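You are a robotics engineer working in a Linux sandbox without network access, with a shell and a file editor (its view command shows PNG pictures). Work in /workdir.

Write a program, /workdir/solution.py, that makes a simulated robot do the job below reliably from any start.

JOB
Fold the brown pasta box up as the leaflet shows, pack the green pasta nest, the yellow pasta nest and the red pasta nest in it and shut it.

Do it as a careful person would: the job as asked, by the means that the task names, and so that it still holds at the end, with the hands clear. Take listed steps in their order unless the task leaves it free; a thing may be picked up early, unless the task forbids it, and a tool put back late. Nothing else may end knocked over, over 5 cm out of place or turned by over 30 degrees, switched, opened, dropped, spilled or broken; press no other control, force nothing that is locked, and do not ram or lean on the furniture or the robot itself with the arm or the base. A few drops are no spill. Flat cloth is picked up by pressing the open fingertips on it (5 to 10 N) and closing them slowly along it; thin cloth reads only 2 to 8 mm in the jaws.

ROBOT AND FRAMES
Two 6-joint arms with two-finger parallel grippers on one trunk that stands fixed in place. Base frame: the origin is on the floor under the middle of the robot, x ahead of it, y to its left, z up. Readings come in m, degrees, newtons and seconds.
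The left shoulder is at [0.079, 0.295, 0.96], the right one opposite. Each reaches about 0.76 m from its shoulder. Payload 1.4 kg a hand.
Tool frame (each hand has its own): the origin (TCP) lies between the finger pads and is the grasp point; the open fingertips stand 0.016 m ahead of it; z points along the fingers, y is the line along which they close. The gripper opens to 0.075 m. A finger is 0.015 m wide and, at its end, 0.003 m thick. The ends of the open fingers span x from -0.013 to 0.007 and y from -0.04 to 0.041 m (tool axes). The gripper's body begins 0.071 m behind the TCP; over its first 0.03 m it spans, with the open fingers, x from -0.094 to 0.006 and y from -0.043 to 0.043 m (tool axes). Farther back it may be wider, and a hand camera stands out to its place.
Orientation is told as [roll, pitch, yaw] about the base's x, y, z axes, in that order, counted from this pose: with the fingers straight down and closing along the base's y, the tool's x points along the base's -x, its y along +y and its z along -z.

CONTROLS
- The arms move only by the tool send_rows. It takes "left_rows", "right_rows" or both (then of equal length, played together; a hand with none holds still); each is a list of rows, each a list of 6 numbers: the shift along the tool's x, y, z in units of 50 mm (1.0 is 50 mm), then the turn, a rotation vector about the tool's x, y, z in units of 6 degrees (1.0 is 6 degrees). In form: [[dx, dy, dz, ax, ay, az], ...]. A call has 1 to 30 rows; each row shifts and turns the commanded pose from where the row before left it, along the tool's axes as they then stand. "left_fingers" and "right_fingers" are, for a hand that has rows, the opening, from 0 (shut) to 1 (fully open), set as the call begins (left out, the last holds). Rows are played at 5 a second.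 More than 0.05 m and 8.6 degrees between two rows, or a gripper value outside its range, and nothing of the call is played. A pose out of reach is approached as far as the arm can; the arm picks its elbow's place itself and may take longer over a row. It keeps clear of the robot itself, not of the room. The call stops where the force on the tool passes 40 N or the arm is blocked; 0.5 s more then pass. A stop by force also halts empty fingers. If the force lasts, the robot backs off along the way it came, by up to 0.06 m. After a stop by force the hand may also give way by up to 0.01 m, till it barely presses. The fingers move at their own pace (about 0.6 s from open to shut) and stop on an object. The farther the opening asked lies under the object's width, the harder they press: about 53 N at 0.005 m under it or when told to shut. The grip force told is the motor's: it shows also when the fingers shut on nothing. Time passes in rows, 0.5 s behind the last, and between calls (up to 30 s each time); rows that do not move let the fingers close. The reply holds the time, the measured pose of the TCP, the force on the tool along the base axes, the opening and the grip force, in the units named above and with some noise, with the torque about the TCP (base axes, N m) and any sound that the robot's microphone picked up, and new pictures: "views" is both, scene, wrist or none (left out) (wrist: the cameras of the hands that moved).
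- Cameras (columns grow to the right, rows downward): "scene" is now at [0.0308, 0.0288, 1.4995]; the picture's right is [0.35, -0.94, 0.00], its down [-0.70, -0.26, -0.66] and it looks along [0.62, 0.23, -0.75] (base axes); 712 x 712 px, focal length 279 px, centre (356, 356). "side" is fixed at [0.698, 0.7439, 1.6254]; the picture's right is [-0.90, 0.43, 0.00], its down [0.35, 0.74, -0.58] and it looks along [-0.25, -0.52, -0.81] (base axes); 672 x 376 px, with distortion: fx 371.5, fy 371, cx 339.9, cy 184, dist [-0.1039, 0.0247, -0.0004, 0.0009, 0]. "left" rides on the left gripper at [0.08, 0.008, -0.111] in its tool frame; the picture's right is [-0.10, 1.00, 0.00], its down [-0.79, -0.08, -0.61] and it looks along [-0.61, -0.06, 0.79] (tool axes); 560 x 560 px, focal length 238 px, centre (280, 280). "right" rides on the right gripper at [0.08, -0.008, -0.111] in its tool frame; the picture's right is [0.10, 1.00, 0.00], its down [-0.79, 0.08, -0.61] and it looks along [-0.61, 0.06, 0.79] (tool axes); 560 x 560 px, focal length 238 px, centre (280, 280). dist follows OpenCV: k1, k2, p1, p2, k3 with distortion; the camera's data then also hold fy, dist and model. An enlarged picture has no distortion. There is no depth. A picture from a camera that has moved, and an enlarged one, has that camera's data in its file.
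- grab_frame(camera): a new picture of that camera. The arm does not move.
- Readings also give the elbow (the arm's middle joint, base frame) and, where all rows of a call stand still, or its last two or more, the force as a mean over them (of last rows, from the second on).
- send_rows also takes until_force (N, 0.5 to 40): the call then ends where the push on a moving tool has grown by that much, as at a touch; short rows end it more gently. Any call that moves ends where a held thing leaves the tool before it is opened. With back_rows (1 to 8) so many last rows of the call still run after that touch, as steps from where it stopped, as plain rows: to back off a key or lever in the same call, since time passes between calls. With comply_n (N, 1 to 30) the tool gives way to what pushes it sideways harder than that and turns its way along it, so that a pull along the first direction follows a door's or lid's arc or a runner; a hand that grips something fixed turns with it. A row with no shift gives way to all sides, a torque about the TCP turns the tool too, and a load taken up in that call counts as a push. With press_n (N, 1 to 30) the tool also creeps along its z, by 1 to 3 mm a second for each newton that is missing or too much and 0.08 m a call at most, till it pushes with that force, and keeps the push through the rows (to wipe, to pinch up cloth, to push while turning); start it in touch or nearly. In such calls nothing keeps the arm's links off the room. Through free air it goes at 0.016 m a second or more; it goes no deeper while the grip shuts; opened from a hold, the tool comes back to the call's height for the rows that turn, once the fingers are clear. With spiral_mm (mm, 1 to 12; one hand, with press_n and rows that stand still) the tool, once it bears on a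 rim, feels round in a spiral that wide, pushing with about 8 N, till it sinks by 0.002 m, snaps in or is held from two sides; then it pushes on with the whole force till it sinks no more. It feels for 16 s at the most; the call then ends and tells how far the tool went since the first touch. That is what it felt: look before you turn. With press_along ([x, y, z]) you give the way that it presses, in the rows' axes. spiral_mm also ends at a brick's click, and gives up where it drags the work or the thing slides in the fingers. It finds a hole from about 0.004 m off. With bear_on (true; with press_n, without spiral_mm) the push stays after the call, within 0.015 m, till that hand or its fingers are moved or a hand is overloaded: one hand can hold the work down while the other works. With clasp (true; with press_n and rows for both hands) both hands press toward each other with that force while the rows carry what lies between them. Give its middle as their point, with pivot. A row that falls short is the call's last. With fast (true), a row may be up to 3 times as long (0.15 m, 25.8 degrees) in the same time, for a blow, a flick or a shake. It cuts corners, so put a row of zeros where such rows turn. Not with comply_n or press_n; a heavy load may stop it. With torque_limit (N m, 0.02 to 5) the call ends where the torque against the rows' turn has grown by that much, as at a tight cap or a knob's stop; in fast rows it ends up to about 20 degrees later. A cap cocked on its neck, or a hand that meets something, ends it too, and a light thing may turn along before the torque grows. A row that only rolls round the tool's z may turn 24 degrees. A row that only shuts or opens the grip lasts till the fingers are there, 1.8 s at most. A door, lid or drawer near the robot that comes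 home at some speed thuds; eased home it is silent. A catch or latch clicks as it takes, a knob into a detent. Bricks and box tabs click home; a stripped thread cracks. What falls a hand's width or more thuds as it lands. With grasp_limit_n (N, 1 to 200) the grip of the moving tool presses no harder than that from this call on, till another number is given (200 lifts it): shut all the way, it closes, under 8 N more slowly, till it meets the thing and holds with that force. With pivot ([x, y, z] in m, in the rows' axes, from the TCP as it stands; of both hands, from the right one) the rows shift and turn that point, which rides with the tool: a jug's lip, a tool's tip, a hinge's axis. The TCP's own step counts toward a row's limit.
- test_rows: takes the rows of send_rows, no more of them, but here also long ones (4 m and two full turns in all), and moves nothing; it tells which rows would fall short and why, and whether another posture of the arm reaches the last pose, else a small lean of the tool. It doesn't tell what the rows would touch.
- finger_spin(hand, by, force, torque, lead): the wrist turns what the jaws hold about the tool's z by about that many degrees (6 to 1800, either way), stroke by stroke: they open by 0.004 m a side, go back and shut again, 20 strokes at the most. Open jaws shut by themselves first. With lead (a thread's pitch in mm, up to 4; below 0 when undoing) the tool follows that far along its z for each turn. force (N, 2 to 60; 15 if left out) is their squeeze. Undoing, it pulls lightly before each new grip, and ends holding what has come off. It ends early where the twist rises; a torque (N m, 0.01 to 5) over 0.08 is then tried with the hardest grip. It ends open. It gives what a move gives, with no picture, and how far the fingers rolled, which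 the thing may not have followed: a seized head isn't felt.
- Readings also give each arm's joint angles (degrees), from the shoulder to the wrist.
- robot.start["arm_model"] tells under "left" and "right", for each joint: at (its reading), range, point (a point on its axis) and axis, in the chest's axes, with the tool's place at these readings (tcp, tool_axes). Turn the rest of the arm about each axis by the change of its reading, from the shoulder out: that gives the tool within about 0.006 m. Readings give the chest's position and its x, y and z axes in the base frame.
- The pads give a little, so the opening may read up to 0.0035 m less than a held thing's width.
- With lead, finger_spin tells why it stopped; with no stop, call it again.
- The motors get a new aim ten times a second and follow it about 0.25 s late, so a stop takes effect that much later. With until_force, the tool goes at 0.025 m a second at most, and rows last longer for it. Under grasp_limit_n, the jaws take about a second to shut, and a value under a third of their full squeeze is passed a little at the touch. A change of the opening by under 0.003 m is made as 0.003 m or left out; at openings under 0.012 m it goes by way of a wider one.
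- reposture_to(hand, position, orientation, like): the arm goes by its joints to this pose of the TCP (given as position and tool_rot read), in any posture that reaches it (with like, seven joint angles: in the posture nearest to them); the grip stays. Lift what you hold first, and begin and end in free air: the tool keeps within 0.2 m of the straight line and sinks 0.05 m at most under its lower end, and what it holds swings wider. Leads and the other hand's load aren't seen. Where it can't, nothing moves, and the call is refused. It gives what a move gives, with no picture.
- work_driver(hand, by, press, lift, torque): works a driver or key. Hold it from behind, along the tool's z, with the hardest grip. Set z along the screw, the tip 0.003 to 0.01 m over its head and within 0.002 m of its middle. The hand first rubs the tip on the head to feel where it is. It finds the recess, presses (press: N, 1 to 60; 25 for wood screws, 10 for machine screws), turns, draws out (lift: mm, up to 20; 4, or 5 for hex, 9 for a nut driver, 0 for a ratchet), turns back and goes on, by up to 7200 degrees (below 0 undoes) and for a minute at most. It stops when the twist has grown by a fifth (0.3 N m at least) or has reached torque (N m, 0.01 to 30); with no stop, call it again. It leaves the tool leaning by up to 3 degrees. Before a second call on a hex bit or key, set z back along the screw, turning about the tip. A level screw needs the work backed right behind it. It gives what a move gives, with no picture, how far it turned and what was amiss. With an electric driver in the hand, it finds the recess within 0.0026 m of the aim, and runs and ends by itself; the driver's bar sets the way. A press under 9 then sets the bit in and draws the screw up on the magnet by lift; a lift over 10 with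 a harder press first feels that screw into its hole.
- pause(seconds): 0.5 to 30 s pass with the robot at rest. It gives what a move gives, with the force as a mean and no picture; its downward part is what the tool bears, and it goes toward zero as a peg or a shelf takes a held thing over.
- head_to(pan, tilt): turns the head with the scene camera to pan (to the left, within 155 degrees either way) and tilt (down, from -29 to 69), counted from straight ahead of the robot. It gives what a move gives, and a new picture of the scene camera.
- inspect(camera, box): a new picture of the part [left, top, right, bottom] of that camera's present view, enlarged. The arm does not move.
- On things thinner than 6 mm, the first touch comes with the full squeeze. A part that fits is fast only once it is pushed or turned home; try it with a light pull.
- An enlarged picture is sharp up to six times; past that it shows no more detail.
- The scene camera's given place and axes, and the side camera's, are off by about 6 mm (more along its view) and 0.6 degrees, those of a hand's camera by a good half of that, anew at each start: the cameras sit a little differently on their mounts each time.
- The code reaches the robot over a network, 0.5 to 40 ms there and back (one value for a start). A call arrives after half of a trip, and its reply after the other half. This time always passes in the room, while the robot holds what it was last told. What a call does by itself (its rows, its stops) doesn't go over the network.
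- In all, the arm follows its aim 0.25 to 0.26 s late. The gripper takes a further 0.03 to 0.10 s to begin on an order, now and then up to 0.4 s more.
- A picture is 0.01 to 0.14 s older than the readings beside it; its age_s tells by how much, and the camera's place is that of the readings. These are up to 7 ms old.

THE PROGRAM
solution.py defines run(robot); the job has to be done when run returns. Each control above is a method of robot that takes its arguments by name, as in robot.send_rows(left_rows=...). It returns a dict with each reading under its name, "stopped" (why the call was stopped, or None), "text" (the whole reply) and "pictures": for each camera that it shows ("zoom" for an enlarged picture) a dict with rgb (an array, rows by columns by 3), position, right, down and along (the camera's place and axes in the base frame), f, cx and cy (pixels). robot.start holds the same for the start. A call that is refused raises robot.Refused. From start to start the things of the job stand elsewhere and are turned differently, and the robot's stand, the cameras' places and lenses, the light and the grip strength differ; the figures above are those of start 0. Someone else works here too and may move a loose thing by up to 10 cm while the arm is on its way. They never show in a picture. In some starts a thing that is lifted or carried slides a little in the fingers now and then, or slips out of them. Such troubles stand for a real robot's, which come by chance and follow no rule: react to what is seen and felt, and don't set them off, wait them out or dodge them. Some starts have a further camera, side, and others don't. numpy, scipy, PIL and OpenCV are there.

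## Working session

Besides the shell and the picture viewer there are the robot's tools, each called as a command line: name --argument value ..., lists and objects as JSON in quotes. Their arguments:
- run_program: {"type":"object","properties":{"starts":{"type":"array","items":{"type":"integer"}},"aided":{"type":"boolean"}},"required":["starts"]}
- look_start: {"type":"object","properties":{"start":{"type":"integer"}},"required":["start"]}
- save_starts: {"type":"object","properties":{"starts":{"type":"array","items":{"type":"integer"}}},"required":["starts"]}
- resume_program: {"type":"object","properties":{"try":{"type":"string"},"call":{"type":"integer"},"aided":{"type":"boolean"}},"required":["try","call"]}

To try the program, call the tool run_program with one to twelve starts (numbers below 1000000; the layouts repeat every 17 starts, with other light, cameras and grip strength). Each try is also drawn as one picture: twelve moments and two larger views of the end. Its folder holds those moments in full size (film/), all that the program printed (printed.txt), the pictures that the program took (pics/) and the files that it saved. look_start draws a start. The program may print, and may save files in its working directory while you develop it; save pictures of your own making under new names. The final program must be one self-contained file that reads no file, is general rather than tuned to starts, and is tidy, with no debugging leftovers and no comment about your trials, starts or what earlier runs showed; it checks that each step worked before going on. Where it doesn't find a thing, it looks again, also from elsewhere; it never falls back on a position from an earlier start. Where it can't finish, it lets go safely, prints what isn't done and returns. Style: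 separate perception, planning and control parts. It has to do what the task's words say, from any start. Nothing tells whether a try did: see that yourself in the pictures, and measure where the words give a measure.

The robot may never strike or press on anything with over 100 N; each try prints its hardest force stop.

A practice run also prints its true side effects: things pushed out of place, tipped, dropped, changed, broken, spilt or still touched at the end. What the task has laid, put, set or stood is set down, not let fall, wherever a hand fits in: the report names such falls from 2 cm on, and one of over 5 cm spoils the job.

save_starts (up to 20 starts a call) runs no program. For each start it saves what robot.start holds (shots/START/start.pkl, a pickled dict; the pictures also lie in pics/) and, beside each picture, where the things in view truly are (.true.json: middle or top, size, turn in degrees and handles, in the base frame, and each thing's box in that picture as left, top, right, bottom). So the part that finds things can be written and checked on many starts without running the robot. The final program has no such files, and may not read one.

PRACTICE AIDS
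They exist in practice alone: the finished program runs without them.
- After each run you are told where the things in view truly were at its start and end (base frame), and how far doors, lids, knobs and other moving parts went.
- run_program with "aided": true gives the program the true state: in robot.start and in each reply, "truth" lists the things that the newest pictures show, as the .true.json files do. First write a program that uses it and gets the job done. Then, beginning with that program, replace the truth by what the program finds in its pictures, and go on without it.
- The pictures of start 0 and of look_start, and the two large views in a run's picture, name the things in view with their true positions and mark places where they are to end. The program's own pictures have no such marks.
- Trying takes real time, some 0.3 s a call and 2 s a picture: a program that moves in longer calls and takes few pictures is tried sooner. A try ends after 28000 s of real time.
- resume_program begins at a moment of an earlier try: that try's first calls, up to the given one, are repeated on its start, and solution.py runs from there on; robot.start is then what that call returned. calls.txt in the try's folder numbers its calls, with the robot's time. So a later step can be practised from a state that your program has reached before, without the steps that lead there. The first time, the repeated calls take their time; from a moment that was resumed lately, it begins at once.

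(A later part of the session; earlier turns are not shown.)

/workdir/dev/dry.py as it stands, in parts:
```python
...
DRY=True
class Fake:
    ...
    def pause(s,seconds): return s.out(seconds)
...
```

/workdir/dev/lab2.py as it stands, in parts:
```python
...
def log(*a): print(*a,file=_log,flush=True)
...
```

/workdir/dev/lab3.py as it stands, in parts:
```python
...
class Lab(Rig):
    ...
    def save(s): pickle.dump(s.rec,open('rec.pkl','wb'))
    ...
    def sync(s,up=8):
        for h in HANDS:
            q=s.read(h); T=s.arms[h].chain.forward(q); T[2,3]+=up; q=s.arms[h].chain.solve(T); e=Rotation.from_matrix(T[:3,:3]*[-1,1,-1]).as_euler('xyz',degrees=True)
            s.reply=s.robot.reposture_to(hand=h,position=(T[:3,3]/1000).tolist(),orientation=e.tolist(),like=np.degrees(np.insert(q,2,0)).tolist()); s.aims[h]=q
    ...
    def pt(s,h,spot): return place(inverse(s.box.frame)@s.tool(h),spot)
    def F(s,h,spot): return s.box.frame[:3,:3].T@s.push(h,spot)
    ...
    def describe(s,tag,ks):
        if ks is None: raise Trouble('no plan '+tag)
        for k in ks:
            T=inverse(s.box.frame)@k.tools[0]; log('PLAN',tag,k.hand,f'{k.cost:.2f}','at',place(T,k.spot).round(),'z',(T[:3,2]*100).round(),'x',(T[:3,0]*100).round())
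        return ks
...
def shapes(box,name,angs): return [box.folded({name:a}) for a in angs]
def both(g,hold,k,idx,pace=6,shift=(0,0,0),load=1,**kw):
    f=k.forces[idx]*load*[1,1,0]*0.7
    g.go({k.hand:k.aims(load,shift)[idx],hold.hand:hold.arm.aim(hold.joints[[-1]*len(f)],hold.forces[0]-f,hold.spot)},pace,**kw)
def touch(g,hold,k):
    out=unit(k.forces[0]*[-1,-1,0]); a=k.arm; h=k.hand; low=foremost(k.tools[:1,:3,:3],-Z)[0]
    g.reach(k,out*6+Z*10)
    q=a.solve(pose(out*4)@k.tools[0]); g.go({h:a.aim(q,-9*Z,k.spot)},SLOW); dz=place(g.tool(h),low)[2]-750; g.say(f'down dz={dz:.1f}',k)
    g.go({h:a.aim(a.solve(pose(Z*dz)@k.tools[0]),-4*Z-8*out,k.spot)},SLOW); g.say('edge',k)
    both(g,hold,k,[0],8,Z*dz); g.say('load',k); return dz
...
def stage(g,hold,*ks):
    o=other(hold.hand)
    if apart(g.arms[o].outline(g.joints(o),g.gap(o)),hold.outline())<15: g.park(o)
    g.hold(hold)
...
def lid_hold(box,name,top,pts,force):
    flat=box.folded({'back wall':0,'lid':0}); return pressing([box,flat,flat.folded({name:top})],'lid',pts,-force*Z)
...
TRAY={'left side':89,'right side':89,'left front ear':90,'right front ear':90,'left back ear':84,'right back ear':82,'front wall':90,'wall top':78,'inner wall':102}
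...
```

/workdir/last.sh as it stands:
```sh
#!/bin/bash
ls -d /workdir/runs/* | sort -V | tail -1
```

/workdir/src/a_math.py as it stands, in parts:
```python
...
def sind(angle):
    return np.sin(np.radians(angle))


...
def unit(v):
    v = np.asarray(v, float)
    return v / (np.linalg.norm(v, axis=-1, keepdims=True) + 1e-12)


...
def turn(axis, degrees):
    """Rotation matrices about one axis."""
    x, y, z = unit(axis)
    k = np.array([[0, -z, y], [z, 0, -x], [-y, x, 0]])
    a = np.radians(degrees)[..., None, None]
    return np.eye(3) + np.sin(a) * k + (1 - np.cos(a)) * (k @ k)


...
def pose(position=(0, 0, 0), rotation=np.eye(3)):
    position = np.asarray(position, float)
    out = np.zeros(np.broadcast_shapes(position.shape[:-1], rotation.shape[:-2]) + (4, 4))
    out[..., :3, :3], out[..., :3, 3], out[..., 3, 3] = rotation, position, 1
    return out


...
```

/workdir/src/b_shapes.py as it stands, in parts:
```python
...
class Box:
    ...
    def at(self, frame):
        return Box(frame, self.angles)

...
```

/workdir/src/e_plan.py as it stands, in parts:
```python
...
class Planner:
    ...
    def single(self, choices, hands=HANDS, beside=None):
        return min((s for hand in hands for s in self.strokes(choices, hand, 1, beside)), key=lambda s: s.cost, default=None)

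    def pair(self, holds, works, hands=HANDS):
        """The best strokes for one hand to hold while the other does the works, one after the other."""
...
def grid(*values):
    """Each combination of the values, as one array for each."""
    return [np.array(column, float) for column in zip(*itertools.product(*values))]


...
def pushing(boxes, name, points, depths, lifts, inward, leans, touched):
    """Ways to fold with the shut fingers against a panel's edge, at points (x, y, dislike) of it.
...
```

```bash
cd /workdir && cat dev/lab2.py dev/lab3.py; for n in 10 11 12 13 18; do echo "# ---- e$n"; cat dev/e$n.py; done; cat mk.sh lid.sh show.sh dev/dry.py
```

```text
import pickle
np.set_printoptions(precision=1, suppress=True, linewidth=170)
_log=open('log.txt','w')
def log(*a): print(*a,file=_log,flush=True)
SHORT = {'left side': 'L', 'right side': 'R', 'left front ear': 'lf', 'right front ear': 'rf', 'left back ear': 'lb', 'right back ear': 'rb', 'front wall': 'F', 'wall top': 'T', 'inner wall': 'I', 'back wall': 'B', 'lid': 'D', 'lid flap': 'P', 'left lid wing': 'lw', 'right lid wing': 'rw'}
def angles(r):
    tr = {t['name'][16:]: t for t in r.get('truth', [])}
    a = ' '.join(f"{k}={tr[n]['now']:.0f}" for n, k in SHORT.items() if n in tr and abs(tr[n]['now']) > 0.5)
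    return a + ''.join(f" |{t['centre'][0]*1000:.0f},{t['centre'][1]*1000:.0f},{t['centre'][2]*1000:.0f},{t['yaw']:.0f}" + (f" tilt {t['tilt']}" if t['tilt'] else '') for t in r.get('truth', []) if t['name'] == 'brown pasta box')
def box_truth(r):
    t = [t for t in r['truth'] if t['name'] == 'brown pasta box'][0]
    return pose([t['centre'][0]*1000, t['centre'][1]*1000, 750], turn(Z,t['yaw']))
def slim(r): return {k:v for k,v in r.items()}
import json,time
CAL={'left': ([-0.00447, 0.00674, -0.00689, -0.06468, -0.00612, 0.02893], [-17.92, 1.13, 1.13]), 'right': ([0.0122, 0.02865, -0.03072, 0.0067, 0.03364, 0.01326], [-4.06, -2.3, -1.01])}
START=pickle.load(open('/workdir/shots/9/start.pkl','rb'))
START['truth']=json.load(open('/workdir/shots/9/pics/000_scene.true.json'))['things']
DRY=False
NAME={'lid flap':'flap','left lid wing':'left wing','right lid wing':'right wing'}
def V(*a): return np.array(a,float)
class Lab(Rig):
    def __init__(s,robot,known={}):
        Rig.__init__(s,robot,START)
        for h in HANDS:
            a=s.arms[h]; a.offsets=np.array(CAL[h][0]); a.shift=np.array(CAL[h][1])
            a.offsets=a.offsets-a.sag(a.solve(pose([350,100 if h=='left' else -50,850],turn(Y,-15)@DOWN)))
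        s.box=Box(box_truth(START),known); s.looked=False; s.rec=[]; s.tag=''; s.pl=Planner(s.arms,750)
        s.pl.things=[Block(s.box.frame@pose((255,0,0),turn(Y,12)),rectangle(0,150,-100,450),0,280),Block(s.box.frame,rectangle(-151,-41,-515,-235),0,33)]
        F0=s.box.frame; s.pl.free=lambda c,b: min(bl.distance(c).min() for bl in s.pl.things)>15 and place(inverse(F0),b)[:,0].min()>-185 and place(inverse(F0),c)[:,0].min()>-200
        s.track()
    def save(s): pickle.dump(s.rec,open('rec.pkl','wb'))
    def track(s,dry={},r=None):
        if DRY: s.box=s.box.folded(dry); return
        r=r or s.reply
        for t in r.get('truth',[]):
            n=t['name'][16:]; n=NAME.get(n,n)
            if t['name']=='brown pasta box': s.box=s.box.at(box_truth(r))
            elif t['name'].startswith('brown pasta box') and n in PANELS: s.box=s.box.folded({n:t['now']})
    def sync(s,up=8):
        for h in HANDS:
            q=s.read(h); T=s.arms[h].chain.forward(q); T[2,3]+=up; q=s.arms[h].chain.solve(T); e=Rotation.from_matrix(T[:3,:3]*[-1,1,-1]).as_euler('xyz',degrees=True)
            s.reply=s.robot.reposture_to(hand=h,position=(T[:3,3]/1000).tolist(),orientation=e.tolist(),like=np.degrees(np.insert(q,2,0)).tolist()); s.aims[h]=q
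    def go(s,paths,pace=STEADY,gaps=None,**kw):
        ok=s.play(paths,pace,gaps,**kw); DRY or s.track(); s.rec.append((dict(s.aims),{k:v for k,v in s.reply.items()}))
        for l in s.reply['text'].split('\n'):
            if 'sound' in l or 'click' in l or 'heard' in l: log('   !!',l[:150])
        if not ok:
            log('STOP',str(s.reply['stopped'])[:70]); s.save()
            if 'left the tool' not in str(s.reply['stopped']): raise Trouble('stop')
    def pt(s,h,spot): return place(inverse(s.box.frame)@s.tool(h),spot)
    def F(s,h,spot): return s.box.frame[:3,:3].T@s.push(h,spot)
    def say(s,tag,*ks):
        f=lambda v,k=1:','.join(f'{x:.{k}f}' for x in v)
        log(tag,*[f"{k.hand[0]} p={f(s.pt(k.hand,k.spot))} F={f(s.F(k.hand,k.spot),0)}/{s.reply[k.hand+'_contact_force'][2]:.0f} g={s.gap(k.hand):.0f}" for k in ks],angles(s.reply))
    def travel(s,h,q,gap):
        o=other(h); a=s.arms[h]; beside=np.vstack([s.arms[o].outline(x,s.gap(o)) for x in (s.joints(o),s.aims[o])])
        way=s.pl.route(h,s.joints(h),q,max(gap,s.gap(h)),s.box,beside)
        if way is None:
            for x in (s.joints(h),q): log('ROUTE',s.pl.room(a,x[None],gap),s.pl.box_room(a.tool(x[None]),gap,s.box),apart(a.outline(x[None],gap),beside),a.chain.margin(x),np.degrees(x))
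            raise Trouble('no route '+h)
        s.go({h:a.aim(way[1:])},FAST,{h:gap},grasp_limit_n=200)
    def reach(s,k,by): s.travel(k.hand,k.arm.solve(pose(by)@k.tools[0]),k.gap)
    def shift(s,h,by,pace=STEADY,gap=None):
        a=s.arms[h]; q=s.joints(h); s.go({h:[a.aim(q),a.aim(a.solve(pose(by)@a.tool(q)))]},pace,None if gap is None else {h:gap})
    def park(s,*hs):
        for h in hs or HANDS: s.travel(h,s.arms[h].REST,s.gap(h))
    def hold(s,k):
        s.reach(k,10*Z); s.go({k.hand:[*k.aims(0),k.aims()[-1]]},8); s.say('hold',k)
    def describe(s,tag,ks):
        if ks is None: raise Trouble('no plan '+tag)
        for k in ks:
            T=inverse(s.box.frame)@k.tools[0]; log('PLAN',tag,k.hand,f'{k.cost:.2f}','at',place(T,k.spot).round(),'z',(T[:3,2]*100).round(),'x',(T[:3,0]*100).round())
        return ks
    def look(s,p=(0,0,30),half=70,cam='scene'):
        if cam=='scene' and not s.looked:
            d=s.box.frame[:3,3]-[30,0,1500]; s.looked=s.robot.head_to(pan=float(np.degrees(np.arctan2(d[1],d[0]))),tilt=60)['pictures']['scene']
        pic=s.looked if cam=='scene' else START['pictures']['side']
        c=place(inverse(camera_pose(pic)),place(s.box.frame,p)); u,v=pic['f']*c[:2]/c[2]+[pic['cx'],pic['cy']]
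        r=s.robot.inspect(camera=cam,box=[int(u-half),int(v-half),int(u+half),int(v+half)]); s.track(r=r); return r
    def state(s): log('STATE',s.reply['t'],{k:round(v) for k,v in s.box.angles.items() if abs(v)>0.5},s.box.frame[:2,3],round(np.degrees(np.arctan2(s.box.frame[1,0],s.box.frame[0,0]))))
def shapes(box,name,angs): return [box.folded({name:a}) for a in angs]
def both(g,hold,k,idx,pace=6,shift=(0,0,0),load=1,**kw):
    f=k.forces[idx]*load*[1,1,0]*0.7
    g.go({k.hand:k.aims(load,shift)[idx],hold.hand:hold.arm.aim(hold.joints[[-1]*len(f)],hold.forces[0]-f,hold.spot)},pace,**kw)
def touch(g,hold,k):
    out=unit(k.forces[0]*[-1,-1,0]); a=k.arm; h=k.hand; low=foremost(k.tools[:1,:3,:3],-Z)[0]
    g.reach(k,out*6+Z*10)
    q=a.solve(pose(out*4)@k.tools[0]); g.go({h:a.aim(q,-9*Z,k.spot)},SLOW); dz=place(g.tool(h),low)[2]-750; g.say(f'down dz={dz:.1f}',k)
    g.go({h:a.aim(a.solve(pose(Z*dz)@k.tools[0]),-4*Z-8*out,k.spot)},SLOW); g.say('edge',k)
    both(g,hold,k,[0],8,Z*dz); g.say('load',k); return dz
def nudge(g,hold,k,top):
    out=unit(k.forces[0]*[-1,-1,0]); dz=touch(g,hold,k); n=len(k.tools)
    for idx in ([1],[2,3],[4,5],list(range(6,n))): both(g,hold,k,idx,5,Z*dz); g.say('lift',k)
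    both(g,hold,k,[n-1],12,Z*dz+out*8,0); g.say('off',k); g.track(top); return dz
def away(g,k,by,top=None):
    a=k.arm; g.go({k.hand:a.aim(a.solve(pose(by)@g.tool(k.hand)))},STEADY)
def side(g,name,hands=HANDS):
    sx=np.sign(PANELS[name].crease[0]); pts=[(sx*139.5,y,abs(y)/100) for y in (-35,0,35)]; fam=[n for n in PANELS if n.startswith(name[:4]) and 'wing' not in n]
    A=np.array([0,0,4,8,13,18,24,30.]); N=pushing(shapes(g.box,name,A),name,pts,[0]*8,[-5,1,4,6,7.5,8.5,9,9],[16]*8,{0:0,6:0},fam)
    A=np.array([8,8,18,28,40,52,64,76]); M=np.interp(A,[8,28,62,76],[0,.42,.42,.3])
    P=pushing(shapes(g.box,name,A),name,pts,[5.5]*8,M/0.046,np.interp(A,[10,50,76],[9,6,4])*(np.arange(len(A))>0),{0:0.4,8:0.1,16:0},fam)
    A=np.array([35,50,65,80,95,110,125,140.]); S=pushing(shapes(g.box,name,A),name,pts,[15]*8,np.interp(A,[50,90,130,140],[0,.14,.16,.25])/0.035,[0]*8,{0:0.1,8:0,16:0},fam)
    H=pressing(shapes(g.box,name,[0,140]),'base',[(-sx*x,y,abs(x-10)/150) for x in (-10,20,50) for y in (-45,0,45)],-24*Z)
    hold,k1,k2,k3=g.describe(name,g.pl.pair(H,[N,P,S],hands)); out=unit(k1.forces[0]*[-1,-1,0]); dz=-2
    g.stage(hold)
    if g.box.angles[name]<5: dz=nudge(g,hold,k1,{name:8})
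    if g.box.angles[name]<5: raise Trouble('not cracked')
    if g.box.angles[name]<33:
        g.reach(k2,out*7+Z*(dz+3)); g.go({k2.hand:k2.aims(0,Z*dz+out*5)[0]},SLOW); g.say('ready',k2)
        for idx in ([0,1],[2,3,4],[5,6,7]): both(g,hold,k2,idx,6,Z*dz); g.say('break',k2)
        both(g,hold,k2,[5,4],14,Z*dz+out*12,0); g.track({name:42})
    g.reach(k3,out*7); both(g,hold,k3,list(range(8)),10,Z*dz); g.say('set',k3)
    g.reply=g.robot.pause(seconds=4); g.say('wait',k3)
    both(g,hold,k3,[6,5,4,3,2,1],14,Z*dz,0); g.say('rest',k3); g.track({name:80}); g.shift(hold.hand,12*Z); g.look(); g.state()
def ear(g,name,top=152,hands=HANDS,first=True):
    p=PANELS[name]; sx=np.sign(p.crease[0]); sy=np.sign(p.crease[1]); b=g.box.folded({p.parent:88}); pt=(sx*100,sy*(73.2+42))
    A=np.linspace(0,80,7); S1=sweeping(shapes(b,name,A),name,pt,16,np.interp(A,[0,25,60,80],[0,3,3,1]),4)
    A=np.linspace(45 if first else 75,top,9); S2=sweeping(shapes(b,name,A),name,pt,19,np.interp(A,[45,80,160],[0,1,2.5]),10)
    H=pressing(shapes(g.box,name,[0,top]),'base',[(x,y,0) for x in (-45,0,45) for y in (-40,0,40)]+[(x,y*-sy,0.1) for x in (-45,0,45) for y in (110,160) if first],-12*Z)
    hold,k,k2=g.describe(name,g.pl.pair(H,[S1 if first else S2,S2],hands)); out=g.box.frame[:3,0]*sx
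    g.stage(hold,k)
    if first:
        g.reach(k,out*16)
        for idx in ([0,1,2],[3,4],[5,6]): both(g,hold,k,idx,8,-2*Z); g.say('ear',k)
        both(g,hold,k,[5,4,3,2],14,-2*Z,0); g.say('rest',k); g.track({name:42})
    g.reach(k2,-10*unit(k2.forces[1]))
    for idx in ([0,1,2,3,4],[5,6],[7,8]): both(g,hold,k2,idx,8,-2*Z); g.say('ear',k2)
    g.reply=g.robot.pause(seconds=3); g.say('wait',k2)
    both(g,hold,k2,[7,6,5,4,3,2],14,-2*Z,0); g.say('rest',k2); g.track({name:88}); g.shift(k.hand,55*Z,FAST); g.shift(hold.hand,12*Z); g.look(); g.state()
def stage(g,hold,*ks):
    o=other(hold.hand)
    if apart(g.arms[o].outline(g.joints(o),g.gap(o)),hold.outline())<15: g.park(o)
    g.hold(hold)
Lab.stage=stage
def slide(g,to,hands=HANDS,press=8):
    by=V(*to,750)-g.box.frame[:3,3]; boxes=[g.box.at(pose(by*t)@g.box.frame) for t in np.linspace(0,1,5)]
    k=g.describe('slide',[g.pl.single(pressing(boxes,'base',[(x,y,np.hypot(x,y-30)/100) for x in (-30,0,30) for y in (-30,0,30)],-press*Z+0.55*(press+.5)*unit(by)),hands)])[0]
    o=other(k.hand)
    if apart(g.arms[o].outline(g.joints(o),g.gap(o)),k.outline())<15: g.park(o)
    g.reach(k,10*Z); g.go({k.hand:[k.aims(0)[0],k.arm.aim(k.joints[0],-press*Z,k.spot)]},8); g.say('on',k); g.go({k.hand:k.aims()},STEADY); g.say('slid',k)
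    left=(k.points[-1]-place(g.tool(k.hand),k.spot))*[1,1,0]; log('left',left)
    if np.linalg.norm(left)>5: g.go({k.hand:k.aims(1,left)[-1]},STEADY); g.say('slid',k)
    g.go({k.hand:k.arm.aim(g.joints(k.hand),-press*Z/2,k.spot)}); g.shift(k.hand,14*Z)
    if DRY: g.box=boxes[-1]
    g.look(); g.state()
def front(box,FTI): return [box.folded({'front wall':f,'wall top':t,'inner wall':i}) for f,t,i in FTI]
def jaws(g,h,gap,limit=200,rest=1): g.go({h:[g.aims[h]]},gaps={h:gap},rest=rest,grasp_limit_n=limit)
def roll(g,A,fz,cam=False):
    B=front(g.box,A+[(90,80,56)]); R=rolling(B,'inner wall',-131.1-39,-np.array(fz+[4])[:,None]*Z,62)
    H=pressing(front(g.box,[(50,0,0),(90,90,0)]),'base',[(x,y,abs(x)/150) for x in (-30,0,30) for y in (50,100,140)],-14*Z)
    hold,k=g.describe('roll',g.pl.pair(H,[R])); out=-g.box.frame[:3,1]; dz=-1
    g.stage(hold); g.reach(k,out*10+Z*5)
    for i in range(len(B)): both(g,hold,k,[i],6,Z*dz); g.say(f'roll {B[i].angles["front wall"]:.0f},{B[i].angles["wall top"]:.0f},{B[i].angles["inner wall"]:.0f}',k)
    return hold,k
class Spot:
    def __init__(s,hand,spot=(0,0,16)): s.hand,s.spot=hand,V(*spot)
def multi(box,names,rows): return [box.folded(dict(zip(names,r))) for r in rows]
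LID=['back wall','lid','flap']; LIDFAM=LID+['left wing','right wing']
def polar_way(box,rows):
    """rows: r, phi, lean, force along the arc, force inward, B, D"""
    r,phi,lean,ft,fr,B,D=np.array(rows,float).T; out=np.c_[cosd(phi),sind(phi)]; up=np.c_[-sind(phi),cosd(phi)]
    return tracing(multi(box,LID[:2],zip(B,D)),out*r[:,None]+[76.5,0],lean,up*ft[:,None]-out*fr[:,None],-1,LIDFAM,(-30,0,30))
def back_ways(box):
    if box.angles['flap']<35: W=polar_way(box,[(224,.7,28,0,0,0,0),(223,6,31,.7,0,3,4),(220,14,36,.7,0,7,11),(212,24,40,.7,0,12,26),(197,35,41,.5,0,14,44),(180,47,41,.5,0,24,48),(166,60,40,.5,0,30,50),(168,76,38,.5,0,44,44),(173,92,35,.5,0,60,42),(179,108,32,.5,0,77,42),(185,122,30,.5,0,90,42)])
    else: W=polar_way(box,[(178,8,30,0,0,8,8),(176,18,36,.5,0,12,18),(168,28,41,.5,0,16,32),(152,40,41,.5,0,20,46),(135,54,41,.5,0,28,48),(132,68,38,.5,0,40,42),(137,86,35,.5,0,58,40),(143,104,32,.5,0,76,40),(150,119,30,.5,0,90,40)])
    H=pressing([box,box.folded({'back wall':90,'lid':42})],'base',[(x,y,abs(x)/150) for x in (-30,0,30) for y in (-40,-25)],-16*Z)
    return H,[W]
def lid_hold(box,name,top,pts,force):
    flat=box.folded({'back wall':0,'lid':0}); return pressing([box,flat,flat.folded({name:top})],'lid',pts,-force*Z)
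def wing_ways(box,name):
    now=box; sx=np.sign(PANELS[name].crease[0]); pts=[(sx*126.3,y,abs(y-210)/100) for y in (190,210,232)]; fam=[name]; box=box.folded({'back wall':0,'lid':0})
    A=np.array([0,0,4,8,13,18,23,28.]); N=pushing(shapes(box,name,A),name,pts,[0]*8,[-5,1,4,6,8,9,10,10],[18]*8,{0:0,6:0},fam)
    A=np.array([9,9,18,28,40,52,64,76]); M=np.interp(A,[9,28,62,76],[0,.37,.37,.26])
    P=pushing(shapes(box,name,A),name,pts,[5.5]*8,M/0.038,np.interp(A,[10,50,76],[10,7,4])*(np.arange(len(A))>0),{0:0.4,8:0.1,16:0},fam)
    A=np.array([35,50,68,86,104,122,140,157.]); S=pushing(shapes(box,name,A),name,pts,[10]*8,np.interp(A,[50,90,140,160],[0,4,6,8]),[0]*8,{0:0.1,8:0,16:0},fam)
    H=lid_hold(now,name,150,[(-sx*x,y,abs(x-10)/150) for x in (-10,20,50) for y in (160,195,230)],24)
    return H,[N,P,S]
def flap_ways(box):
    now=box; name='flap'; pts=[(x,308.5,abs(x)/150) for x in (-35,0,35)]; fam=[name]; box=box.folded({'back wall':0,'lid':0})
    A=np.array([0,0,4,8,15,24,35,48.]); N=pushing(shapes(box,name,A),name,pts,[0]*8,[-5,1,2.5,4,5,5.5,5.5,5.5],[14,14,14,14,14,13,11,8],{0:0,6:0},fam)
    A=np.array([15,15,30,46,63,80,98,116.]); P=pushing(shapes(box,name,A),name,pts,[7]*8,[0,0,2,4,4.5,4,3,3],[0,4,4,3,2,0,0,0],{0:0.4,8:0.1,16:0},fam)
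    H=lid_hold(now,name,100,[(x,y,abs(x)/150) for x in (-35,0,35) for y in (145,175,205)],20)
    return H,[N,P]
def back(g,lay=True):
    hold,k2=g.describe('back',g.pl.pair(*back_ways(g.box))); out=g.box.frame[:3,1]; n=len(k2.tools)
    g.stage(hold); dz=-1
    g.reach(k2,out*20+Z*3); g.go({k2.hand:k2.aims(0,out*15+dz*Z)[0]},SLOW); g.say('ready',k2)
    for idx in ([0],[1],[2],[3],[4],[5,6],[7,8],[9,10]) if lay else ([0,1],[2,3],[4,5],[6,7],[8]): both(g,hold,k2,idx,8 if idx[0]<5 else 12,Z*dz); g.say('raise',k2)
    if not lay: g.reply=g.robot.pause(seconds=4)
    both(g,hold,k2,[n-2,n-3,n-4,n-5],16,Z*dz+out*10,0); g.track({'back wall':45,'lid':20}); g.shift(k2.hand,out*40); g.look((0,130,0),90); g.say('rest',k2)
    if lay:
        if g.box.angles['back wall']<30: raise Trouble('back')
        B=g.box.angles['back wall']; k=g.describe('lay',[g.pl.single(pressing(multi(g.box,LID,[(B*t,g.box.angles['lid']*t,0) for t in np.linspace(1,0,5)]),'lid',[(x,y,abs(x)/100+(y-170)/200) for x in (-30,0,30) for y in (170,190,220)],-4*Z),[k2.hand],hold.outline())])[0]
        g.reach(k,12*Z); g.go({k.hand:k.aims()},STEADY); g.say('laid',k); g.reply=g.robot.pause(seconds=4); g.go({k.hand:k.aims(0)[::-1]},STEADY); g.shift(k.hand,15*Z); g.track({'back wall':12}); g.say('rest',k)
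    g.shift(hold.hand,12*Z); g.look((0,130,0),90); g.state()
def wing(g,name):
    hold,k1,k2,k3=g.describe(name,g.pl.pair(*wing_ways(g.box,name))); out=unit(k1.forces[0]*[-1,-1,0]); up={n:g.box.angles[n] for n in LID[:2]}
    g.stage(hold); g.box=g.box.folded({'back wall':0,'lid':0}); fr=g.box.frame
    dz=nudge(g,hold,k1,{name:9})
    if g.box.angles[name]<5: raise Trouble('not cracked')
    g.reach(k2,out*7+Z*(dz+3)); g.go({k2.hand:k2.aims(0,Z*dz+out*5)[0]},SLOW); g.say('ready',k2)
    for idx in ([0,1],[2,3,4],[5,6,7]): both(g,hold,k2,idx,6,Z*dz); g.say('break',k2)
    both(g,hold,k2,[5,4],14,Z*dz+out*12,0); g.track({name:42})
    g.reach(k3,out*7); both(g,hold,k3,list(range(8)),10,Z*dz); g.say('set',k3)
    g.reply=g.robot.pause(seconds=4); g.say('wait',k3)
    both(g,hold,k3,[6,5,4,3,2,1],14,Z*dz,0); g.say('rest',k3); g.track({name:88}); g.shift(k3.hand,60*Z,FAST); g.go({hold.hand:hold.aims(0,12*Z)[::-1]}); g.track(up); g.look((0,130,0),90); g.state()
def flap(g,first):
    H,W=flap_ways(g.box); hold,k2=g.describe('flap',g.pl.pair(H,W[:1] if first else W[1:])); out=g.box.frame[:3,1]; up={n:g.box.angles[n] for n in LID[:2]}
    g.stage(hold); g.box=g.box.folded({'back wall':0,'lid':0}); dz=-2
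    if first: nudge(g,hold,k2,{'flap':18})
    else:
        g.reach(k2,out*7+Z*(dz+3)); g.go({k2.hand:k2.aims(0,Z*dz+out*5)[0]},SLOW); g.say('ready',k2)
        for idx in ([0,1],[2,3,4],[5,6,7]): both(g,hold,k2,idx,6,Z*dz); g.say('break',k2)
        both(g,hold,k2,[6,5,4,3],14,Z*dz+out*12,0); g.say('rest',k2); g.track({'flap':60})
    g.shift(k2.hand,40*Z,FAST); g.go({hold.hand:hold.aims(0,12*Z)[::-1]}); g.track(up); g.look((0,130,0),90); g.state()
TRAY={'left side':89,'right side':89,'left front ear':90,'right front ear':90,'left back ear':84,'right back ear':82,'front wall':90,'wall top':78,'inner wall':102}
def lug(g,to,yaw,name='front wall',hands=HANDS):
    goal=pose((*to,750),turn(Z,yaw)); boxes=[g.box.at(between(g.box.frame,goal,t)) for t in np.linspace(0,1,5)]; p=PANELS[name]
    C=pinching(boxes,name,(p.crease+p.outward*38)[:2],-p.outward[:2],range(-45,46,9),32)
    if name=='front wall': C.tools[...,:3,3]+=3.3*np.array([b.frame[:3,1] for b in boxes]); C.touched+=['inner wall','wall top']
    k=g.describe('lug',[g.pl.single(C,hands)])[0]; o=other(k.hand)
    if apart(g.arms[o].outline(g.joints(o),g.gap(o)),k.outline())<15: g.park(o)
    g.reach(k,-35*k.tools[0,:3,2]); g.go({k.hand:k.aims()[0]}); jaws(g,k.hand,0,12,5); g.say('grip',k)
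    g.go({k.hand:k.aims()},STEADY); g.say('moved',k); jaws(g,k.hand,32,rest=2)
    if DRY: g.box=boxes[-1]
    g.shift(k.hand,-40*k.tools[-1,:3,2]); g.look(); g.state()
TRAY|={'wall top':92,'inner wall':87}
def tracing(boxes,path,leans,forces,sign,touched,alongs=(0,),extra={0:0}):
    """path: (y,z) in the box frame; fingers point toward sign*y."""
    F=boxes[0].frame; ahead=F[:3,1]*sign; path=np.array(path,float); forces=np.array(forces,float)
    x,more,tilt,spin=grid(alongs,list(extra),range(-36,37,12),(-90,-70,70,90))
    R=slanted(ahead,more[:,None]+np.array(leans,float),tilt[:,None],spin[:,None])
    spots=foremost(R[:,len(path)//2],ahead-0.3*Z)
    tips=place(F,np.c_[0*path[:,0],path])+x[:,None,None]*F[:3,0]
    return Choices(held_at(tips,R,spots[:,None]),spots,np.c_[0*forces[:,0],forces]@F[:3,:3].T,0,np.abs(x)/100+np.array([extra[m] for m in more])+(tilt/50)**2+0.3*cosd(spin),boxes,touched)
def on_lid(box,rows):
    """rows: B, D, u, normal force, force up the lid"""
    boxes=multi(box,LID[:2],[r[:2] for r in rows]); fr=[inverse(box.frame)@b.panel('lid') for b in boxes]
    return boxes,[place(f,(0,124.7+r[2],0))[1:] for f,r in zip(fr,rows)],[(f[:3,2]*r[3]+f[:3,1]*r[4])[1:] for f,r in zip(fr,rows)]
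# ---- e10
KN={'left side':71,'right side':75,'left front ear':81,'right front ear':80,'left back ear':85,'right back ear':82}
def front(box,FTI): return [box.folded({'front wall':f,'wall top':t,'inner wall':i}) for f,t,i in FTI]
def run(robot):
    g=Lab(robot,KN); g.box=g.box.at(pose((402,99,750),turn(Z,46))); g.sync(); g.look()
    fam=['front wall','wall top','inner wall']; pts=[(x,-178,abs(x)/100) for x in (-15,0,15)]
    try:
        A=[(0,0,0),(0,0,0),(2,1,1),(4,2.5,2),(8,5,4.5),(14,9,8),(22,14,13),(32,18,16),(45,18,16)]
        N=pushing(front(g.box,A),'inner wall',pts,[0]*9,[-5,1,2,3,4,5.5,6.5,7,7],[11,11,11,11,10,8,6,4,2],{0:0,6:0},fam)
        A=[(18,0,0),(18,0,0),(26,7,6),(36,14,12),(46,16,14),(58,16,14),(72,10,9),(90,6,5)]
        P=pushing(front(g.box,A),'inner wall',pts,[10]*8,[0,0,3,5.5,6,6,4,2.5],[0,2,2,2,0,0,0,0],{16:0.1,24:0},fam)
        H=pressing(front(g.box,[(0,0,0),(90,0,0)]),'base',[(x,y,abs(x)/150) for x in (-30,0,30) for y in (30,50)],-24*Z)
        hold,k1,k2=g.describe('front',g.pl.pair(H,[N,P])); out=-g.box.frame[:3,1]
        g.stage(hold)
        dz=nudge(g,hold,k1,{'front wall':18})
        g.reach(k2,out*9+Z*(dz+3)); g.go({k2.hand:k2.aims(0,Z*dz+out*5)[0]},SLOW); g.say('ready',k2)
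        for idx in ([0,1],[2],[3],[4],[5],[6],[7]): both(g,hold,k2,idx,6,Z*dz); g.say('break',k2)
        g.look(cam='side',half=50)
        for d in (10,20,30,40,50): both(g,hold,k2,[7],6,Z*(dz-d*0.3)-out*d); g.say('on',k2)
        g.look(cam='side',half=50); g.look()
        both(g,hold,k2,[7,6,5,4,3,2],14,Z*dz+out*12,0); g.say('rest',k2); g.track({'front wall':55}); g.shift(hold.hand,12*Z)
    except Trouble as e: log('TROUBLE',e)
    g.park(); g.look(); g.state(); g.save()
# ---- e11
KN={'left side':78,'right side':79,'left front ear':82,'right front ear':80,'left back ear':85,'right back ear':82,'front wall':55,'wall top':50,'inner wall':5}
def run(robot):
    g=Lab(robot,KN); g.box=g.box.at(pose((402,99,750),turn(Z,46))); g.sync()
    try:
        A=[(55,50,5),(72,50,5),(86,52,5),(90,58,6),(90,68,8),(90,78,10),(90,86,14),(89,70,10),(89,86,14),(88,70,10),(88,86,14),(88,82,28),(89,80,42)]
        hold,k=roll(g,A,[0,0,1,2,3,3,4,3,4,3,4,6,6]); h=k.hand
        if g.pt(h,k.spot)[2]<33 or DRY:
            jaws(g,h,36); g.say('jaws',k)
            both(g,hold,k,[len(A)],6,-7*Z,0); g.say('down',k)
            jaws(g,h,20); g.say('jaws',k)
            jaws(g,h,0,15,5); g.say('squeeze15',k)
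            jaws(g,h,0,30,5); g.say('squeeze30',k)
            g.look(cam='side',half=50)
            jaws(g,h,30,rest=2); g.say('open',k)
        g.track({'front wall':90,'wall top':90,'inner wall':90}); g.shift(k.hand,70*Z); g.shift(hold.hand,12*Z)
        g.park()
    except Trouble as e: log('TROUBLE',e)
    g.look(); g.state(); g.save()
# ---- e12
def run(robot):
    g=Lab(robot); h='right'; k=Spot(h); a=g.arms[h]
    try:
        g.sync(0)
        jaws(g,h,28); g.say('28',k)
        T=g.tool(h); low=foremost(T[None,:3,:3],-Z)[0]*[1,0,1]; k.spot=low; p=g.pt(h,low)
        to=place(g.box.frame,(p[0],-64,2.6)); q=a.solve(pose(to-place(T,low))@T)
        g.go({h:a.aim(q,-6*Z,low)},SLOW); g.say('down',k)
        for lim in (10,20,30,45):
            jaws(g,h,0,lim,6); g.say(f'squeeze{lim} {g.reply["right_grip_force"]}',k)
            if g.box.angles['inner wall']+g.box.angles['wall top']>178: break
        g.look(cam='side',half=50)
        jaws(g,h,30,rest=2); g.say('open',k)
        g.shift(k.hand,70*Z); g.say('up',k); g.shift('left',12*Z)
        g.park()
    except Trouble as e: log('TROUBLE',e)
    g.look(); g.state(); g.save()
# ---- e13
def run(robot):
    g=Lab(robot,TRAY); g.box=g.box.at(pose((402,99,750),turn(Z,46))); g.sync()
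    try:
        C=pressing([g.box],'base',[(0,-73,0)],-25*Z); C.tools[...,2,3]+=50; C.touched=list(PANELS)
        k=g.describe('top',[g.pl.single(C)])[0]
        g.reach(k,10*Z)
        for l in (0.2,0.5,1): g.go({k.hand:k.aims(l)},SLOW,rest=2); g.say('top',k)
        g.shift(k.hand,20*Z); g.say('off',k)
        slide(g,(500,20))
        back(g)
    except Trouble as e: log('TROUBLE',e)
    g.look((0,130,0),90); g.state(); g.save()
# ---- e18
def run(robot):
    g=Lab(robot,TRAY|{'left back ear':96,'right back ear':97}); g.box=g.box.at(pose((504,18,750),turn(Z,45))); g.sync()
    try:
        flap(g,True); back(g); wing(g,'left wing'); wing(g,'right wing'); flap(g,False); back(g,False)
    except Trouble as e: log('TROUBLE',e)
    g.save()
#!/bin/sh
cat src/[a-y]_*.py dev/lab2.py dev/lab3.py "$@" > solution.py
#!/bin/bash
N=${N:-80} /workdir/show.sh "s/ (L|R|lf|rf|T|I)=[0-9]+//g;s/'(front wall|wall top|inner wall|(left|right) (side|front ear))': [0-9]+,? ?//g;s/ F=89//"
#!/bin/bash
grep -av PLAN $(/workdir/last.sh)/log.txt | sed 's/ |[0-9,]*$//' | sed -E "${1:-s/xxx//}" | cut -c1-${W:-170} | head -${N:-60}
import os,sys; os.chdir('/tmp')
exec(compile(open('/workdir/solution.py').read(),'solution.py','exec'))
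DRY=True
class Fake:
    def __init__(s):
        s.start=dict(START); s.r=dict(START,stopped=None,text=''); s.a={h:Arm(START,h) for h in HANDS}; s.T={h:s.a[h].read_pose(START) for h in HANDS}
    def out(s,dt):
        s.r=dict(s.r,t=s.r['t']+dt)
        for h,T in s.T.items(): s.r[h+'_position']=T[:3,3]/1000; s.r[h+'_tool_rot']=Rotation.from_matrix(T[:3,:3]*[-1,1,-1]).as_euler('xyz',degrees=True)
        return s.r
    def reposture_to(s,hand,position,orientation,like): s.T[hand]=s.a[hand].read_pose({hand+'_position':position,hand+'_tool_rot':orientation}); return s.out(1)
    def send_rows(s,**k):
        for h in HANDS:
            for r in k.get(h+'_rows',[]): s.T[h]=s.T[h]@twist(np.array(r)*np.r_[[50]*3,[np.radians(6)]*3]); n=len(k[h+'_rows'])
            if h+'_fingers' in k: s.r[h+'_finger_gap']=k[h+'_fingers']*0.075
        return s.out(0.5+0.2*n)
    def head_to(s,**k): return dict(s.out(1),pictures=START['pictures'])
    def inspect(s,**k): return s.out(0)
    def pause(s,seconds): return s.out(seconds)
f=Fake()
if len(sys.argv)>1:
    for h in HANDS: f.T[h]=f.a[h].chain.forward(Arm.REST)
    f.start=f.out(0)
try: run(f)
finally: print('dry t',f.r['t']); os.system("grep -a NEAR /tmp/log.txt | head -20; echo last: $(tail -1 /tmp/log.txt | cut -c1-100)")
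```

resume_program --try "runs/035_start9" --call 302 --aided true

```text
start 9: the program ran to its end; ended at 630 s after 23 calls; force stops 1, the hardest at 44 N; side effects: pasta box roll is still touched; picture: runs/038_start9/film.png
truly, at the start (base frame, m): brown pasta box middle [0.392, 0.069, 0.751], turned 45.0 degrees; green pasta nest middle [0.655, -0.325, 0.771], turned 47.0 degrees; brown pasta box inside top [0.391, 0.07, 0.753], turned 45.0 degrees; yellow pasta nest middle [0.589, -0.264, 0.771], turned 97.0 degrees; red pasta nest middle [0.523, -0.202, 0.771], turned 147.0 degrees; brown pasta box left back ear middle [0.24, 0.058, 0.751], turned to 0.0 degrees (shut 90.0, open 0.0); brown pasta box left side middle [0.31, -0.013, 0.751], turned to 0.0 degrees (shut 90.0, open 0.0); brown pasta box back wall middle [0.321, 0.14, 0.751], turned to -0.0 degrees (shut 90.0, open 0.0); brown pasta box left lid wing middle [0.177, 0.135, 0.751], turned to 0.0 degrees (shut 90.0, open 0.0); brown pasta box lid middle [0.253, 0.208, 0.751], turned to 0.0 degrees (shut 90.0, open 0.0); brown pasta box left front ear middle [0.383, -0.085, 0.751], turned to -0.0 degrees (shut 90.0, open 0.0); brown pasta box front wall middle [0.464, -0.002, 0.751], turned to -0.0 degrees (shut 90.0, open 0.0); pasta board middle [0.589, -0.264, 0.754], turned 47.0 degrees; brown pasta box right back ear middle [0.403, 0.221, 0.751], turned to 0.0 degrees (shut 90.0, open 0.0); brown pasta box wall top middle [0.483, -0.022, 0.751], turned to -0.0 degrees (shut 90.0, open 0.0); brown pasta box lid flap middle [0.189, 0.272, 0.751], turned to 0.0 degrees (shut 90.0, open 0.0)
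truly, at the end (base frame, m): brown pasta box middle [0.505, 0.018, 0.752], turned 45.0 degrees; green pasta nest middle [0.655, -0.325, 0.771], turned 47.0 degrees; brown pasta box inside top [0.503, 0.02, 0.753], turned 45.0 degrees; yellow pasta nest middle [0.589, -0.264, 0.771], turned 97.0 degrees; red pasta nest middle [0.523, -0.202, 0.771], turned 147.0 degrees; brown pasta box inner wall middle [0.554, -0.031, 0.776], turned to 87.4 degrees (shut 90.0, open 0.0); brown pasta box front wall middle [0.559, -0.036, 0.776], turned to 89.4 degrees (shut 90.0, open 0.0); brown pasta box lid flap middle [0.302, 0.222, 0.752], turned to 0.2 degrees (shut 90.0, open 0.0); brown pasta box wall top middle [0.556, -0.034, 0.799], turned to 91.8 degrees (shut 90.0, open 0.0); brown pasta box left front ear middle [0.512, -0.078, 0.776], turned to 89.6 degrees (shut 90.0, open 0.0); brown pasta box left side middle [0.44, -0.046, 0.776], turned to 89.4 degrees (shut 90.0, open 0.0); brown pasta box right side middle [0.57, 0.083, 0.776], turned to 89.4 degrees (shut 90.0, open 0.0); brown pasta box right back ear middle [0.501, 0.114, 0.776], turned to 96.8 degrees (shut 90.0, open 0.0); brown pasta box left back ear middle [0.409, 0.022, 0.776], turned to 96.0 degrees (shut 90.0, open 0.0); brown pasta box lid middle [0.366, 0.157, 0.752], turned to 0.0 degrees (shut 90.0, open 0.0); brown pasta box back wall middle [0.433, 0.09, 0.752], turned to -0.0 degrees (shut 90.0, open 0.0)
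truly, parts that move: brown pasta box left back ear turns from 90 (shut) to 0 (open) degrees: 0 at the start, 0 to 96 on the way, 96 at the end; brown pasta box left side turns from 90 (shut) to 0 (open) degrees: 0 at the start, 0 to 89.4 on the way, 89.4 at the end; brown pasta box back wall turns from 90 (shut) to 0 (open) degrees: -0 at the start, -0.6 to -0 on the way, -0 at the end; brown pasta box left lid wing turns from 90 (shut) to 0 (open) degrees: 0 at the start, 0 to 0.1 on the way, 0.1 at the end; brown pasta box lid turns from 90 (shut) to 0 (open) degrees: 0 at the start, -0.4 to 0.1 on the way, 0 at the end; brown pasta box left front ear turns from 90 (shut) to 0 (open) degrees: -0 at the start, -0 to 89.6 on the way, 89.6 at the end; brown pasta box front wall turns from 90 (shut) to 0 (open) degrees: -0 at the start, -0 to 89.4 on the way, 89.4 at the end; brown pasta box right back ear turns from 90 (shut) to 0 (open) degrees: 0 at the start, 0 to 96.8 on the way, 96.8 at the end
```

```bash
cd /workdir && ./lid.sh | sed -E 's/ (lb|rb)=9[5-7]//g;s/ g=0//' ; grep -a PLAN $(./last.sh)/log.txt; tail -5 $(./last.sh)/calls.txt | cut -c1-300
```

```text
hold r p=-5.0,144.6,-2.0 F=-1,-0,-19/26
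down dz=-2.3 l p=2.1,315.1,-2.4 F=-0,0,-5/8
edge l p=1.4,311.1,-2.4 F=-1,-9,-6/2
load l p=-0.1,313.2,-2.5 F=-1,-16,-7/3
lift l p=-0.3,313.3,-2.7 F=-0,-16,0/-2
lift l p=-0.4,312.4,4.2 F=-1,-17,-0/-1 P=9
lift l p=13.9,256.3,22.7 F=-0,-2,0/0
lift l p=9.1,258.1,32.0 F=1,1,2/-2
off l p=-1.8,303.4,28.7 F=0,0,0/-2
STATE 621.2 {'right back ear': 97, 'left back ear': 96} [504.  19.] 45
hold r p=1.1,-33.8,-1.9 F=-1,-2,-12/17 B=-1 |504,18,752,45 tilt 1
ready l p=0.4,321.7,4.5 F=-8,-15,-19/23
STOP stopped in row 2 (left hand): the force on the tool passed its limit a
TROUBLE stop
PLAN flap right 0.10 at [  0. 145.   3.] z [ 28.   8. -96.] x [-26.  97.  -0.]
PLAN flap left 0.00 at [  0. 308.  -0.] z [   0.    0. -100.] x [-100.   -0.    0.]
PLAN back right 0.40 at [  0. -40.   3.] z [ 47.  13. -87.] x [-78.  52. -34.]
PLAN back left 0.16 at [  0. 300.   3.] z [-21. -46. -86.] x [-92. -21.  33.]
321 624.5 s send_rows
322 626.5 s send_rows
323 628.2 s send_rows
324 629.1 s send_rows
325 630.0 s send_rows
```

```bash
cd /workdir && cat > dev/e19.py <<'EOF'
def now(g,n): return [t['now'] for t in g.reply['truth'] if t['name'].endswith(n)][0] if not DRY else 0
def run(robot):
    g=Lab(robot,TRAY|{'left back ear':96,'right back ear':97}); g.box=g.box.at(pose((504,18,750),turn(Z,45))); g.sync()
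    try:
        name='flap'; pts=[(0,308.5,0)]; box=g.box
        H=lid_hold(box,name,100,[(x,y,abs(x)/150) for x in (-35,0,35) for y in (190,205)],20)
        A=np.array([0,0,5,10.]); held=None
        for lean,spin,rad in ((0,90,14),(10,90,14),(20,90,14),(10,90,8),(10,90,20),(0,20,14),(10,20,14)):
            N=pushing(shapes(box,name,A),name,pts,[0]*4,[-5,1,2.5,4],[rad]*4,{lean:0},[name])
            sp=np.abs(grid([0],[0],range(-36,37,12),(-90,-60,-20,20,60,90))[3]); N.dislike=np.where(sp==spin,N.dislike,np.inf)
            if held is None: hold,k=g.describe('flap',g.pl.pair(H,[N])); g.stage(hold); held=hold
            else: k=g.describe('flap',[g.pl.single(N,[k.hand])])[0]
            out=unit(k.forces[0]*[-1,-1,0]); dz=touch(g,hold,k); z0=g.pt(k.hand,k.spot)[2]
            both(g,hold,k,[1,2,3],5,Z*dz); rec=[]
            for i in range(7):
                rec.append(f"{now(g,'lid flap'):.1f}/{g.pt(k.hand,k.spot)[2]-z0-41*sind(now(g,'lid flap')):.1f}")
                g.reply=robot.pause(seconds=0.7)
            log('CREEP',lean,spin,rad,*rec,g.F(k.hand,k.spot))
            both(g,hold,k,[3],12,Z*dz+out*8,0)
    except Trouble as e: log('TROUBLE',e)
    g.save()
EOF
./mk.sh dev/e19.py && python3 dev/dry.py rest; cat /tmp/log.txt | grep -a "PLAN\|TROUB" | cut -c1-140
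```

```text
last: CREEP 0 90 14 0.0/10.9 0.0/10.9 0.0/10.9 0.0/10.9 0.0/10.9 0.0/10.9 0.0/10.9 [0. 0. 0.]
dry t 25.7
PLAN flap right 0.28 at [ -0. 190.   3.] z [ 34.  34. -87.] x [-71.  71.  -0.]
PLAN flap left 0.00 at [  0. 308.  -0.] z [   0.    0. -100.] x [-100.   -0.    0.]Traceback (most recent call last):
  File "/workdir/dev/dry.py", line 24, in <module>
    try: run(f)
         ~~~^^^
  File "solution.py", line 1023, in run
  File "solution.py", line 844, in describe
AttributeError: 'NoneType' object has no attribute 'tools'
```

```bash
cd /workdir && sed -i 's/sp=np.abs(grid(\[0\],\[0\],range(-36,37,12),(-90,-60,-20,20,60,90))\[3\]); N.dislike=np.where(sp==spin,N.dislike,np.inf)/_,_,tl,sp=grid([0],[0],range(-36,37,12),(-90,-60,-20,20,60,90)); N.dislike=np.where(np.abs(sp)==spin,np.abs(tl)\/20,np.inf)/; s/((0,90,14),(10,90,14),(20,90,14),(10,90,8),(10,90,20),(0,20,14),(10,20,14))/((0,90,14),(8,90,14),(-6,90,14),(0,90,8),(0,90,20),(0,20,14),(0,60,14))/' dev/e19.py && ./mk.sh dev/e19.py && python3 dev/dry.py rest; cat /tmp/log.txt | grep -a "PLAN\|TROUB" | cut -c1-140
```

```text
last: CREEP 0 60 14 0.0/11.6 0.0/11.6 0.0/11.6 0.0/11.6 0.0/11.6 0.0/11.6 0.0/11.6 [0. 0. 0.]
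dry t 109.90000000000009
PLAN flap right 0.28 at [ -0. 190.   3.] z [ 34.  34. -87.] x [-71.  71.  -0.]
PLAN flap left 0.00 at [  0. 308.  -0.] z [   0.    0. -100.] x [-100.   -0.    0.]
PLAN flap left 0.00 at [  0. 308.  -0.] z [ -0. -14. -99.] x [-100.   -0.    0.]
PLAN flap left 0.00 at [  0. 308.  -0.] z [  0.  10. -99.] x [-100.   -0.   -0.]
PLAN flap left 0.00 at [  0. 308.  -0.] z [   0.    0. -100.] x [-100.   -0.    0.]
PLAN flap left 0.00 at [  0. 308.  -0.] z [   0.    0. -100.] x [-100.   -0.    0.]
PLAN flap left 1.32 at [  0. 308.  -0.] z [-41.  -0. -91.] x [-31. -94.  14.]
PLAN flap left 0.00 at [  0. 308.  -0.] z [   0.    0. -100.] x [-87. -50.   0.]
```

resume_program --try "runs/035_start9" --call 302 --aided true

```text
start 9: the program ran to its end; ended at 732 s after 96 calls; force stops 0; side effects: pasta box lid is still touched; picture: runs/039_start9/film.png
truly, at the start (base frame, m): brown pasta box middle [0.392, 0.069, 0.751], turned 45.0 degrees; green pasta nest middle [0.655, -0.325, 0.771], turned 47.0 degrees; brown pasta box inside top [0.391, 0.07, 0.753], turned 45.0 degrees; yellow pasta nest middle [0.589, -0.264, 0.771], turned 97.0 degrees; red pasta nest middle [0.523, -0.202, 0.771], turned 147.0 degrees; brown pasta box left back ear middle [0.24, 0.058, 0.751], turned to 0.0 degrees (shut 90.0, open 0.0); brown pasta box left side middle [0.31, -0.013, 0.751], turned to 0.0 degrees (shut 90.0, open 0.0); brown pasta box back wall middle [0.321, 0.14, 0.751], turned to -0.0 degrees (shut 90.0, open 0.0); brown pasta box left lid wing middle [0.177, 0.135, 0.751], turned to 0.0 degrees (shut 90.0, open 0.0); brown pasta box lid middle [0.253, 0.208, 0.751], turned to 0.0 degrees (shut 90.0, open 0.0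); brown pasta box left front ear middle [0.383, -0.085, 0.751], turned to -0.0 degrees (shut 90.0, open 0.0); brown pasta box front wall middle [0.464, -0.002, 0.751], turned to -0.0 degrees (shut 90.0, open 0.0); pasta board middle [0.589, -0.264, 0.754], turned 47.0 degrees; brown pasta box right back ear middle [0.403, 0.221, 0.751], turned to 0.0 degrees (shut 90.0, open 0.0); brown pasta box wall top middle [0.483, -0.022, 0.751], turned to -0.0 degrees (shut 90.0, open 0.0); brown pasta box lid flap middle [0.189, 0.272, 0.751], turned to 0.0 degrees (shut 90.0, open 0.0)
truly, at the end (base frame, m): brown pasta box middle [0.499, 0.026, 0.752], turned 45.0 degrees; green pasta nest middle [0.655, -0.325, 0.771], turned 47.0 degrees; brown pasta box inside top [0.498, 0.028, 0.753], turned 45.0 degrees; yellow pasta nest middle [0.589, -0.264, 0.771], turned 97.0 degrees; red pasta nest middle [0.523, -0.202, 0.771], turned 147.0 degrees; brown pasta box lid middle [0.36, 0.164, 0.751], turned to 0.0 degrees (shut 90.0, open 0.0); brown pasta box lid flap middle [0.295, 0.228, 0.753], turned to 4.1 degrees (shut 90.0, open 0.0); brown pasta box back wall middle [0.428, 0.097, 0.751], turned to -0.0 degrees (shut 90.0, open 0.0); brown pasta box left lid wing middle [0.283, 0.092, 0.752], turned to 0.1 degrees (shut 90.0, open 0.0); brown pasta box right lid wing middle [0.431, 0.241, 0.752], turned to 0.1 degrees (shut 90.0, open 0.0); brown pasta box left back ear middle [0.404, 0.03, 0.776], turned to 95.9 degrees (shut 90.0, open 0.0); brown pasta box right back ear middle [0.495, 0.122, 0.776], turned to 96.8 degrees (shut 90.0, open 0.0); brown pasta box left side middle [0.435, -0.039, 0.776], turned to 89.4 degrees (shut 90.0, open 0.0); brown pasta box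 right side middle [0.564, 0.092, 0.776], turned to 89.4 degrees (shut 90.0, open 0.0); brown pasta box inner wall middle [0.549, -0.022, 0.776], turned to 87.4 degrees (shut 90.0, open 0.0); brown pasta box wall top middle [0.552, -0.025, 0.799], turned to 91.7 degrees (shut 90.0, open 0.0)
truly, parts that move: brown pasta box left back ear turns from 90 (shut) to 0 (open) degrees: 0 at the start, 0 to 96 on the way, 95.9 at the end; brown pasta box left side turns from 90 (shut) to 0 (open) degrees: 0 at the start, 0 to 89.4 on the way, 89.4 at the end; brown pasta box back wall turns from 90 (shut) to 0 (open) degrees: -0 at the start, -0 to -0 on the way, -0 at the end; brown pasta box left lid wing turns from 90 (shut) to 0 (open) degrees: 0 at the start, 0 to 0.1 on the way, 0.1 at the end; brown pasta box lid turns from 90 (shut) to 0 (open) degrees: 0 at the start, 0 to 0 on the way, 0 at the end; brown pasta box left front ear turns from 90 (shut) to 0 (open) degrees: -0 at the start, -0 to -0 on the way, -0 at the end; brown pasta box front wall turns from 90 (shut) to 0 (open) degrees: -0 at the start, -0 to 89.4 on the way, 89.4 at the end; brown pasta box right back ear turns from 90 (shut) to 0 (open) degrees: 0 at the start, 0 to 96.8 on the way, 96.8 at the end
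```

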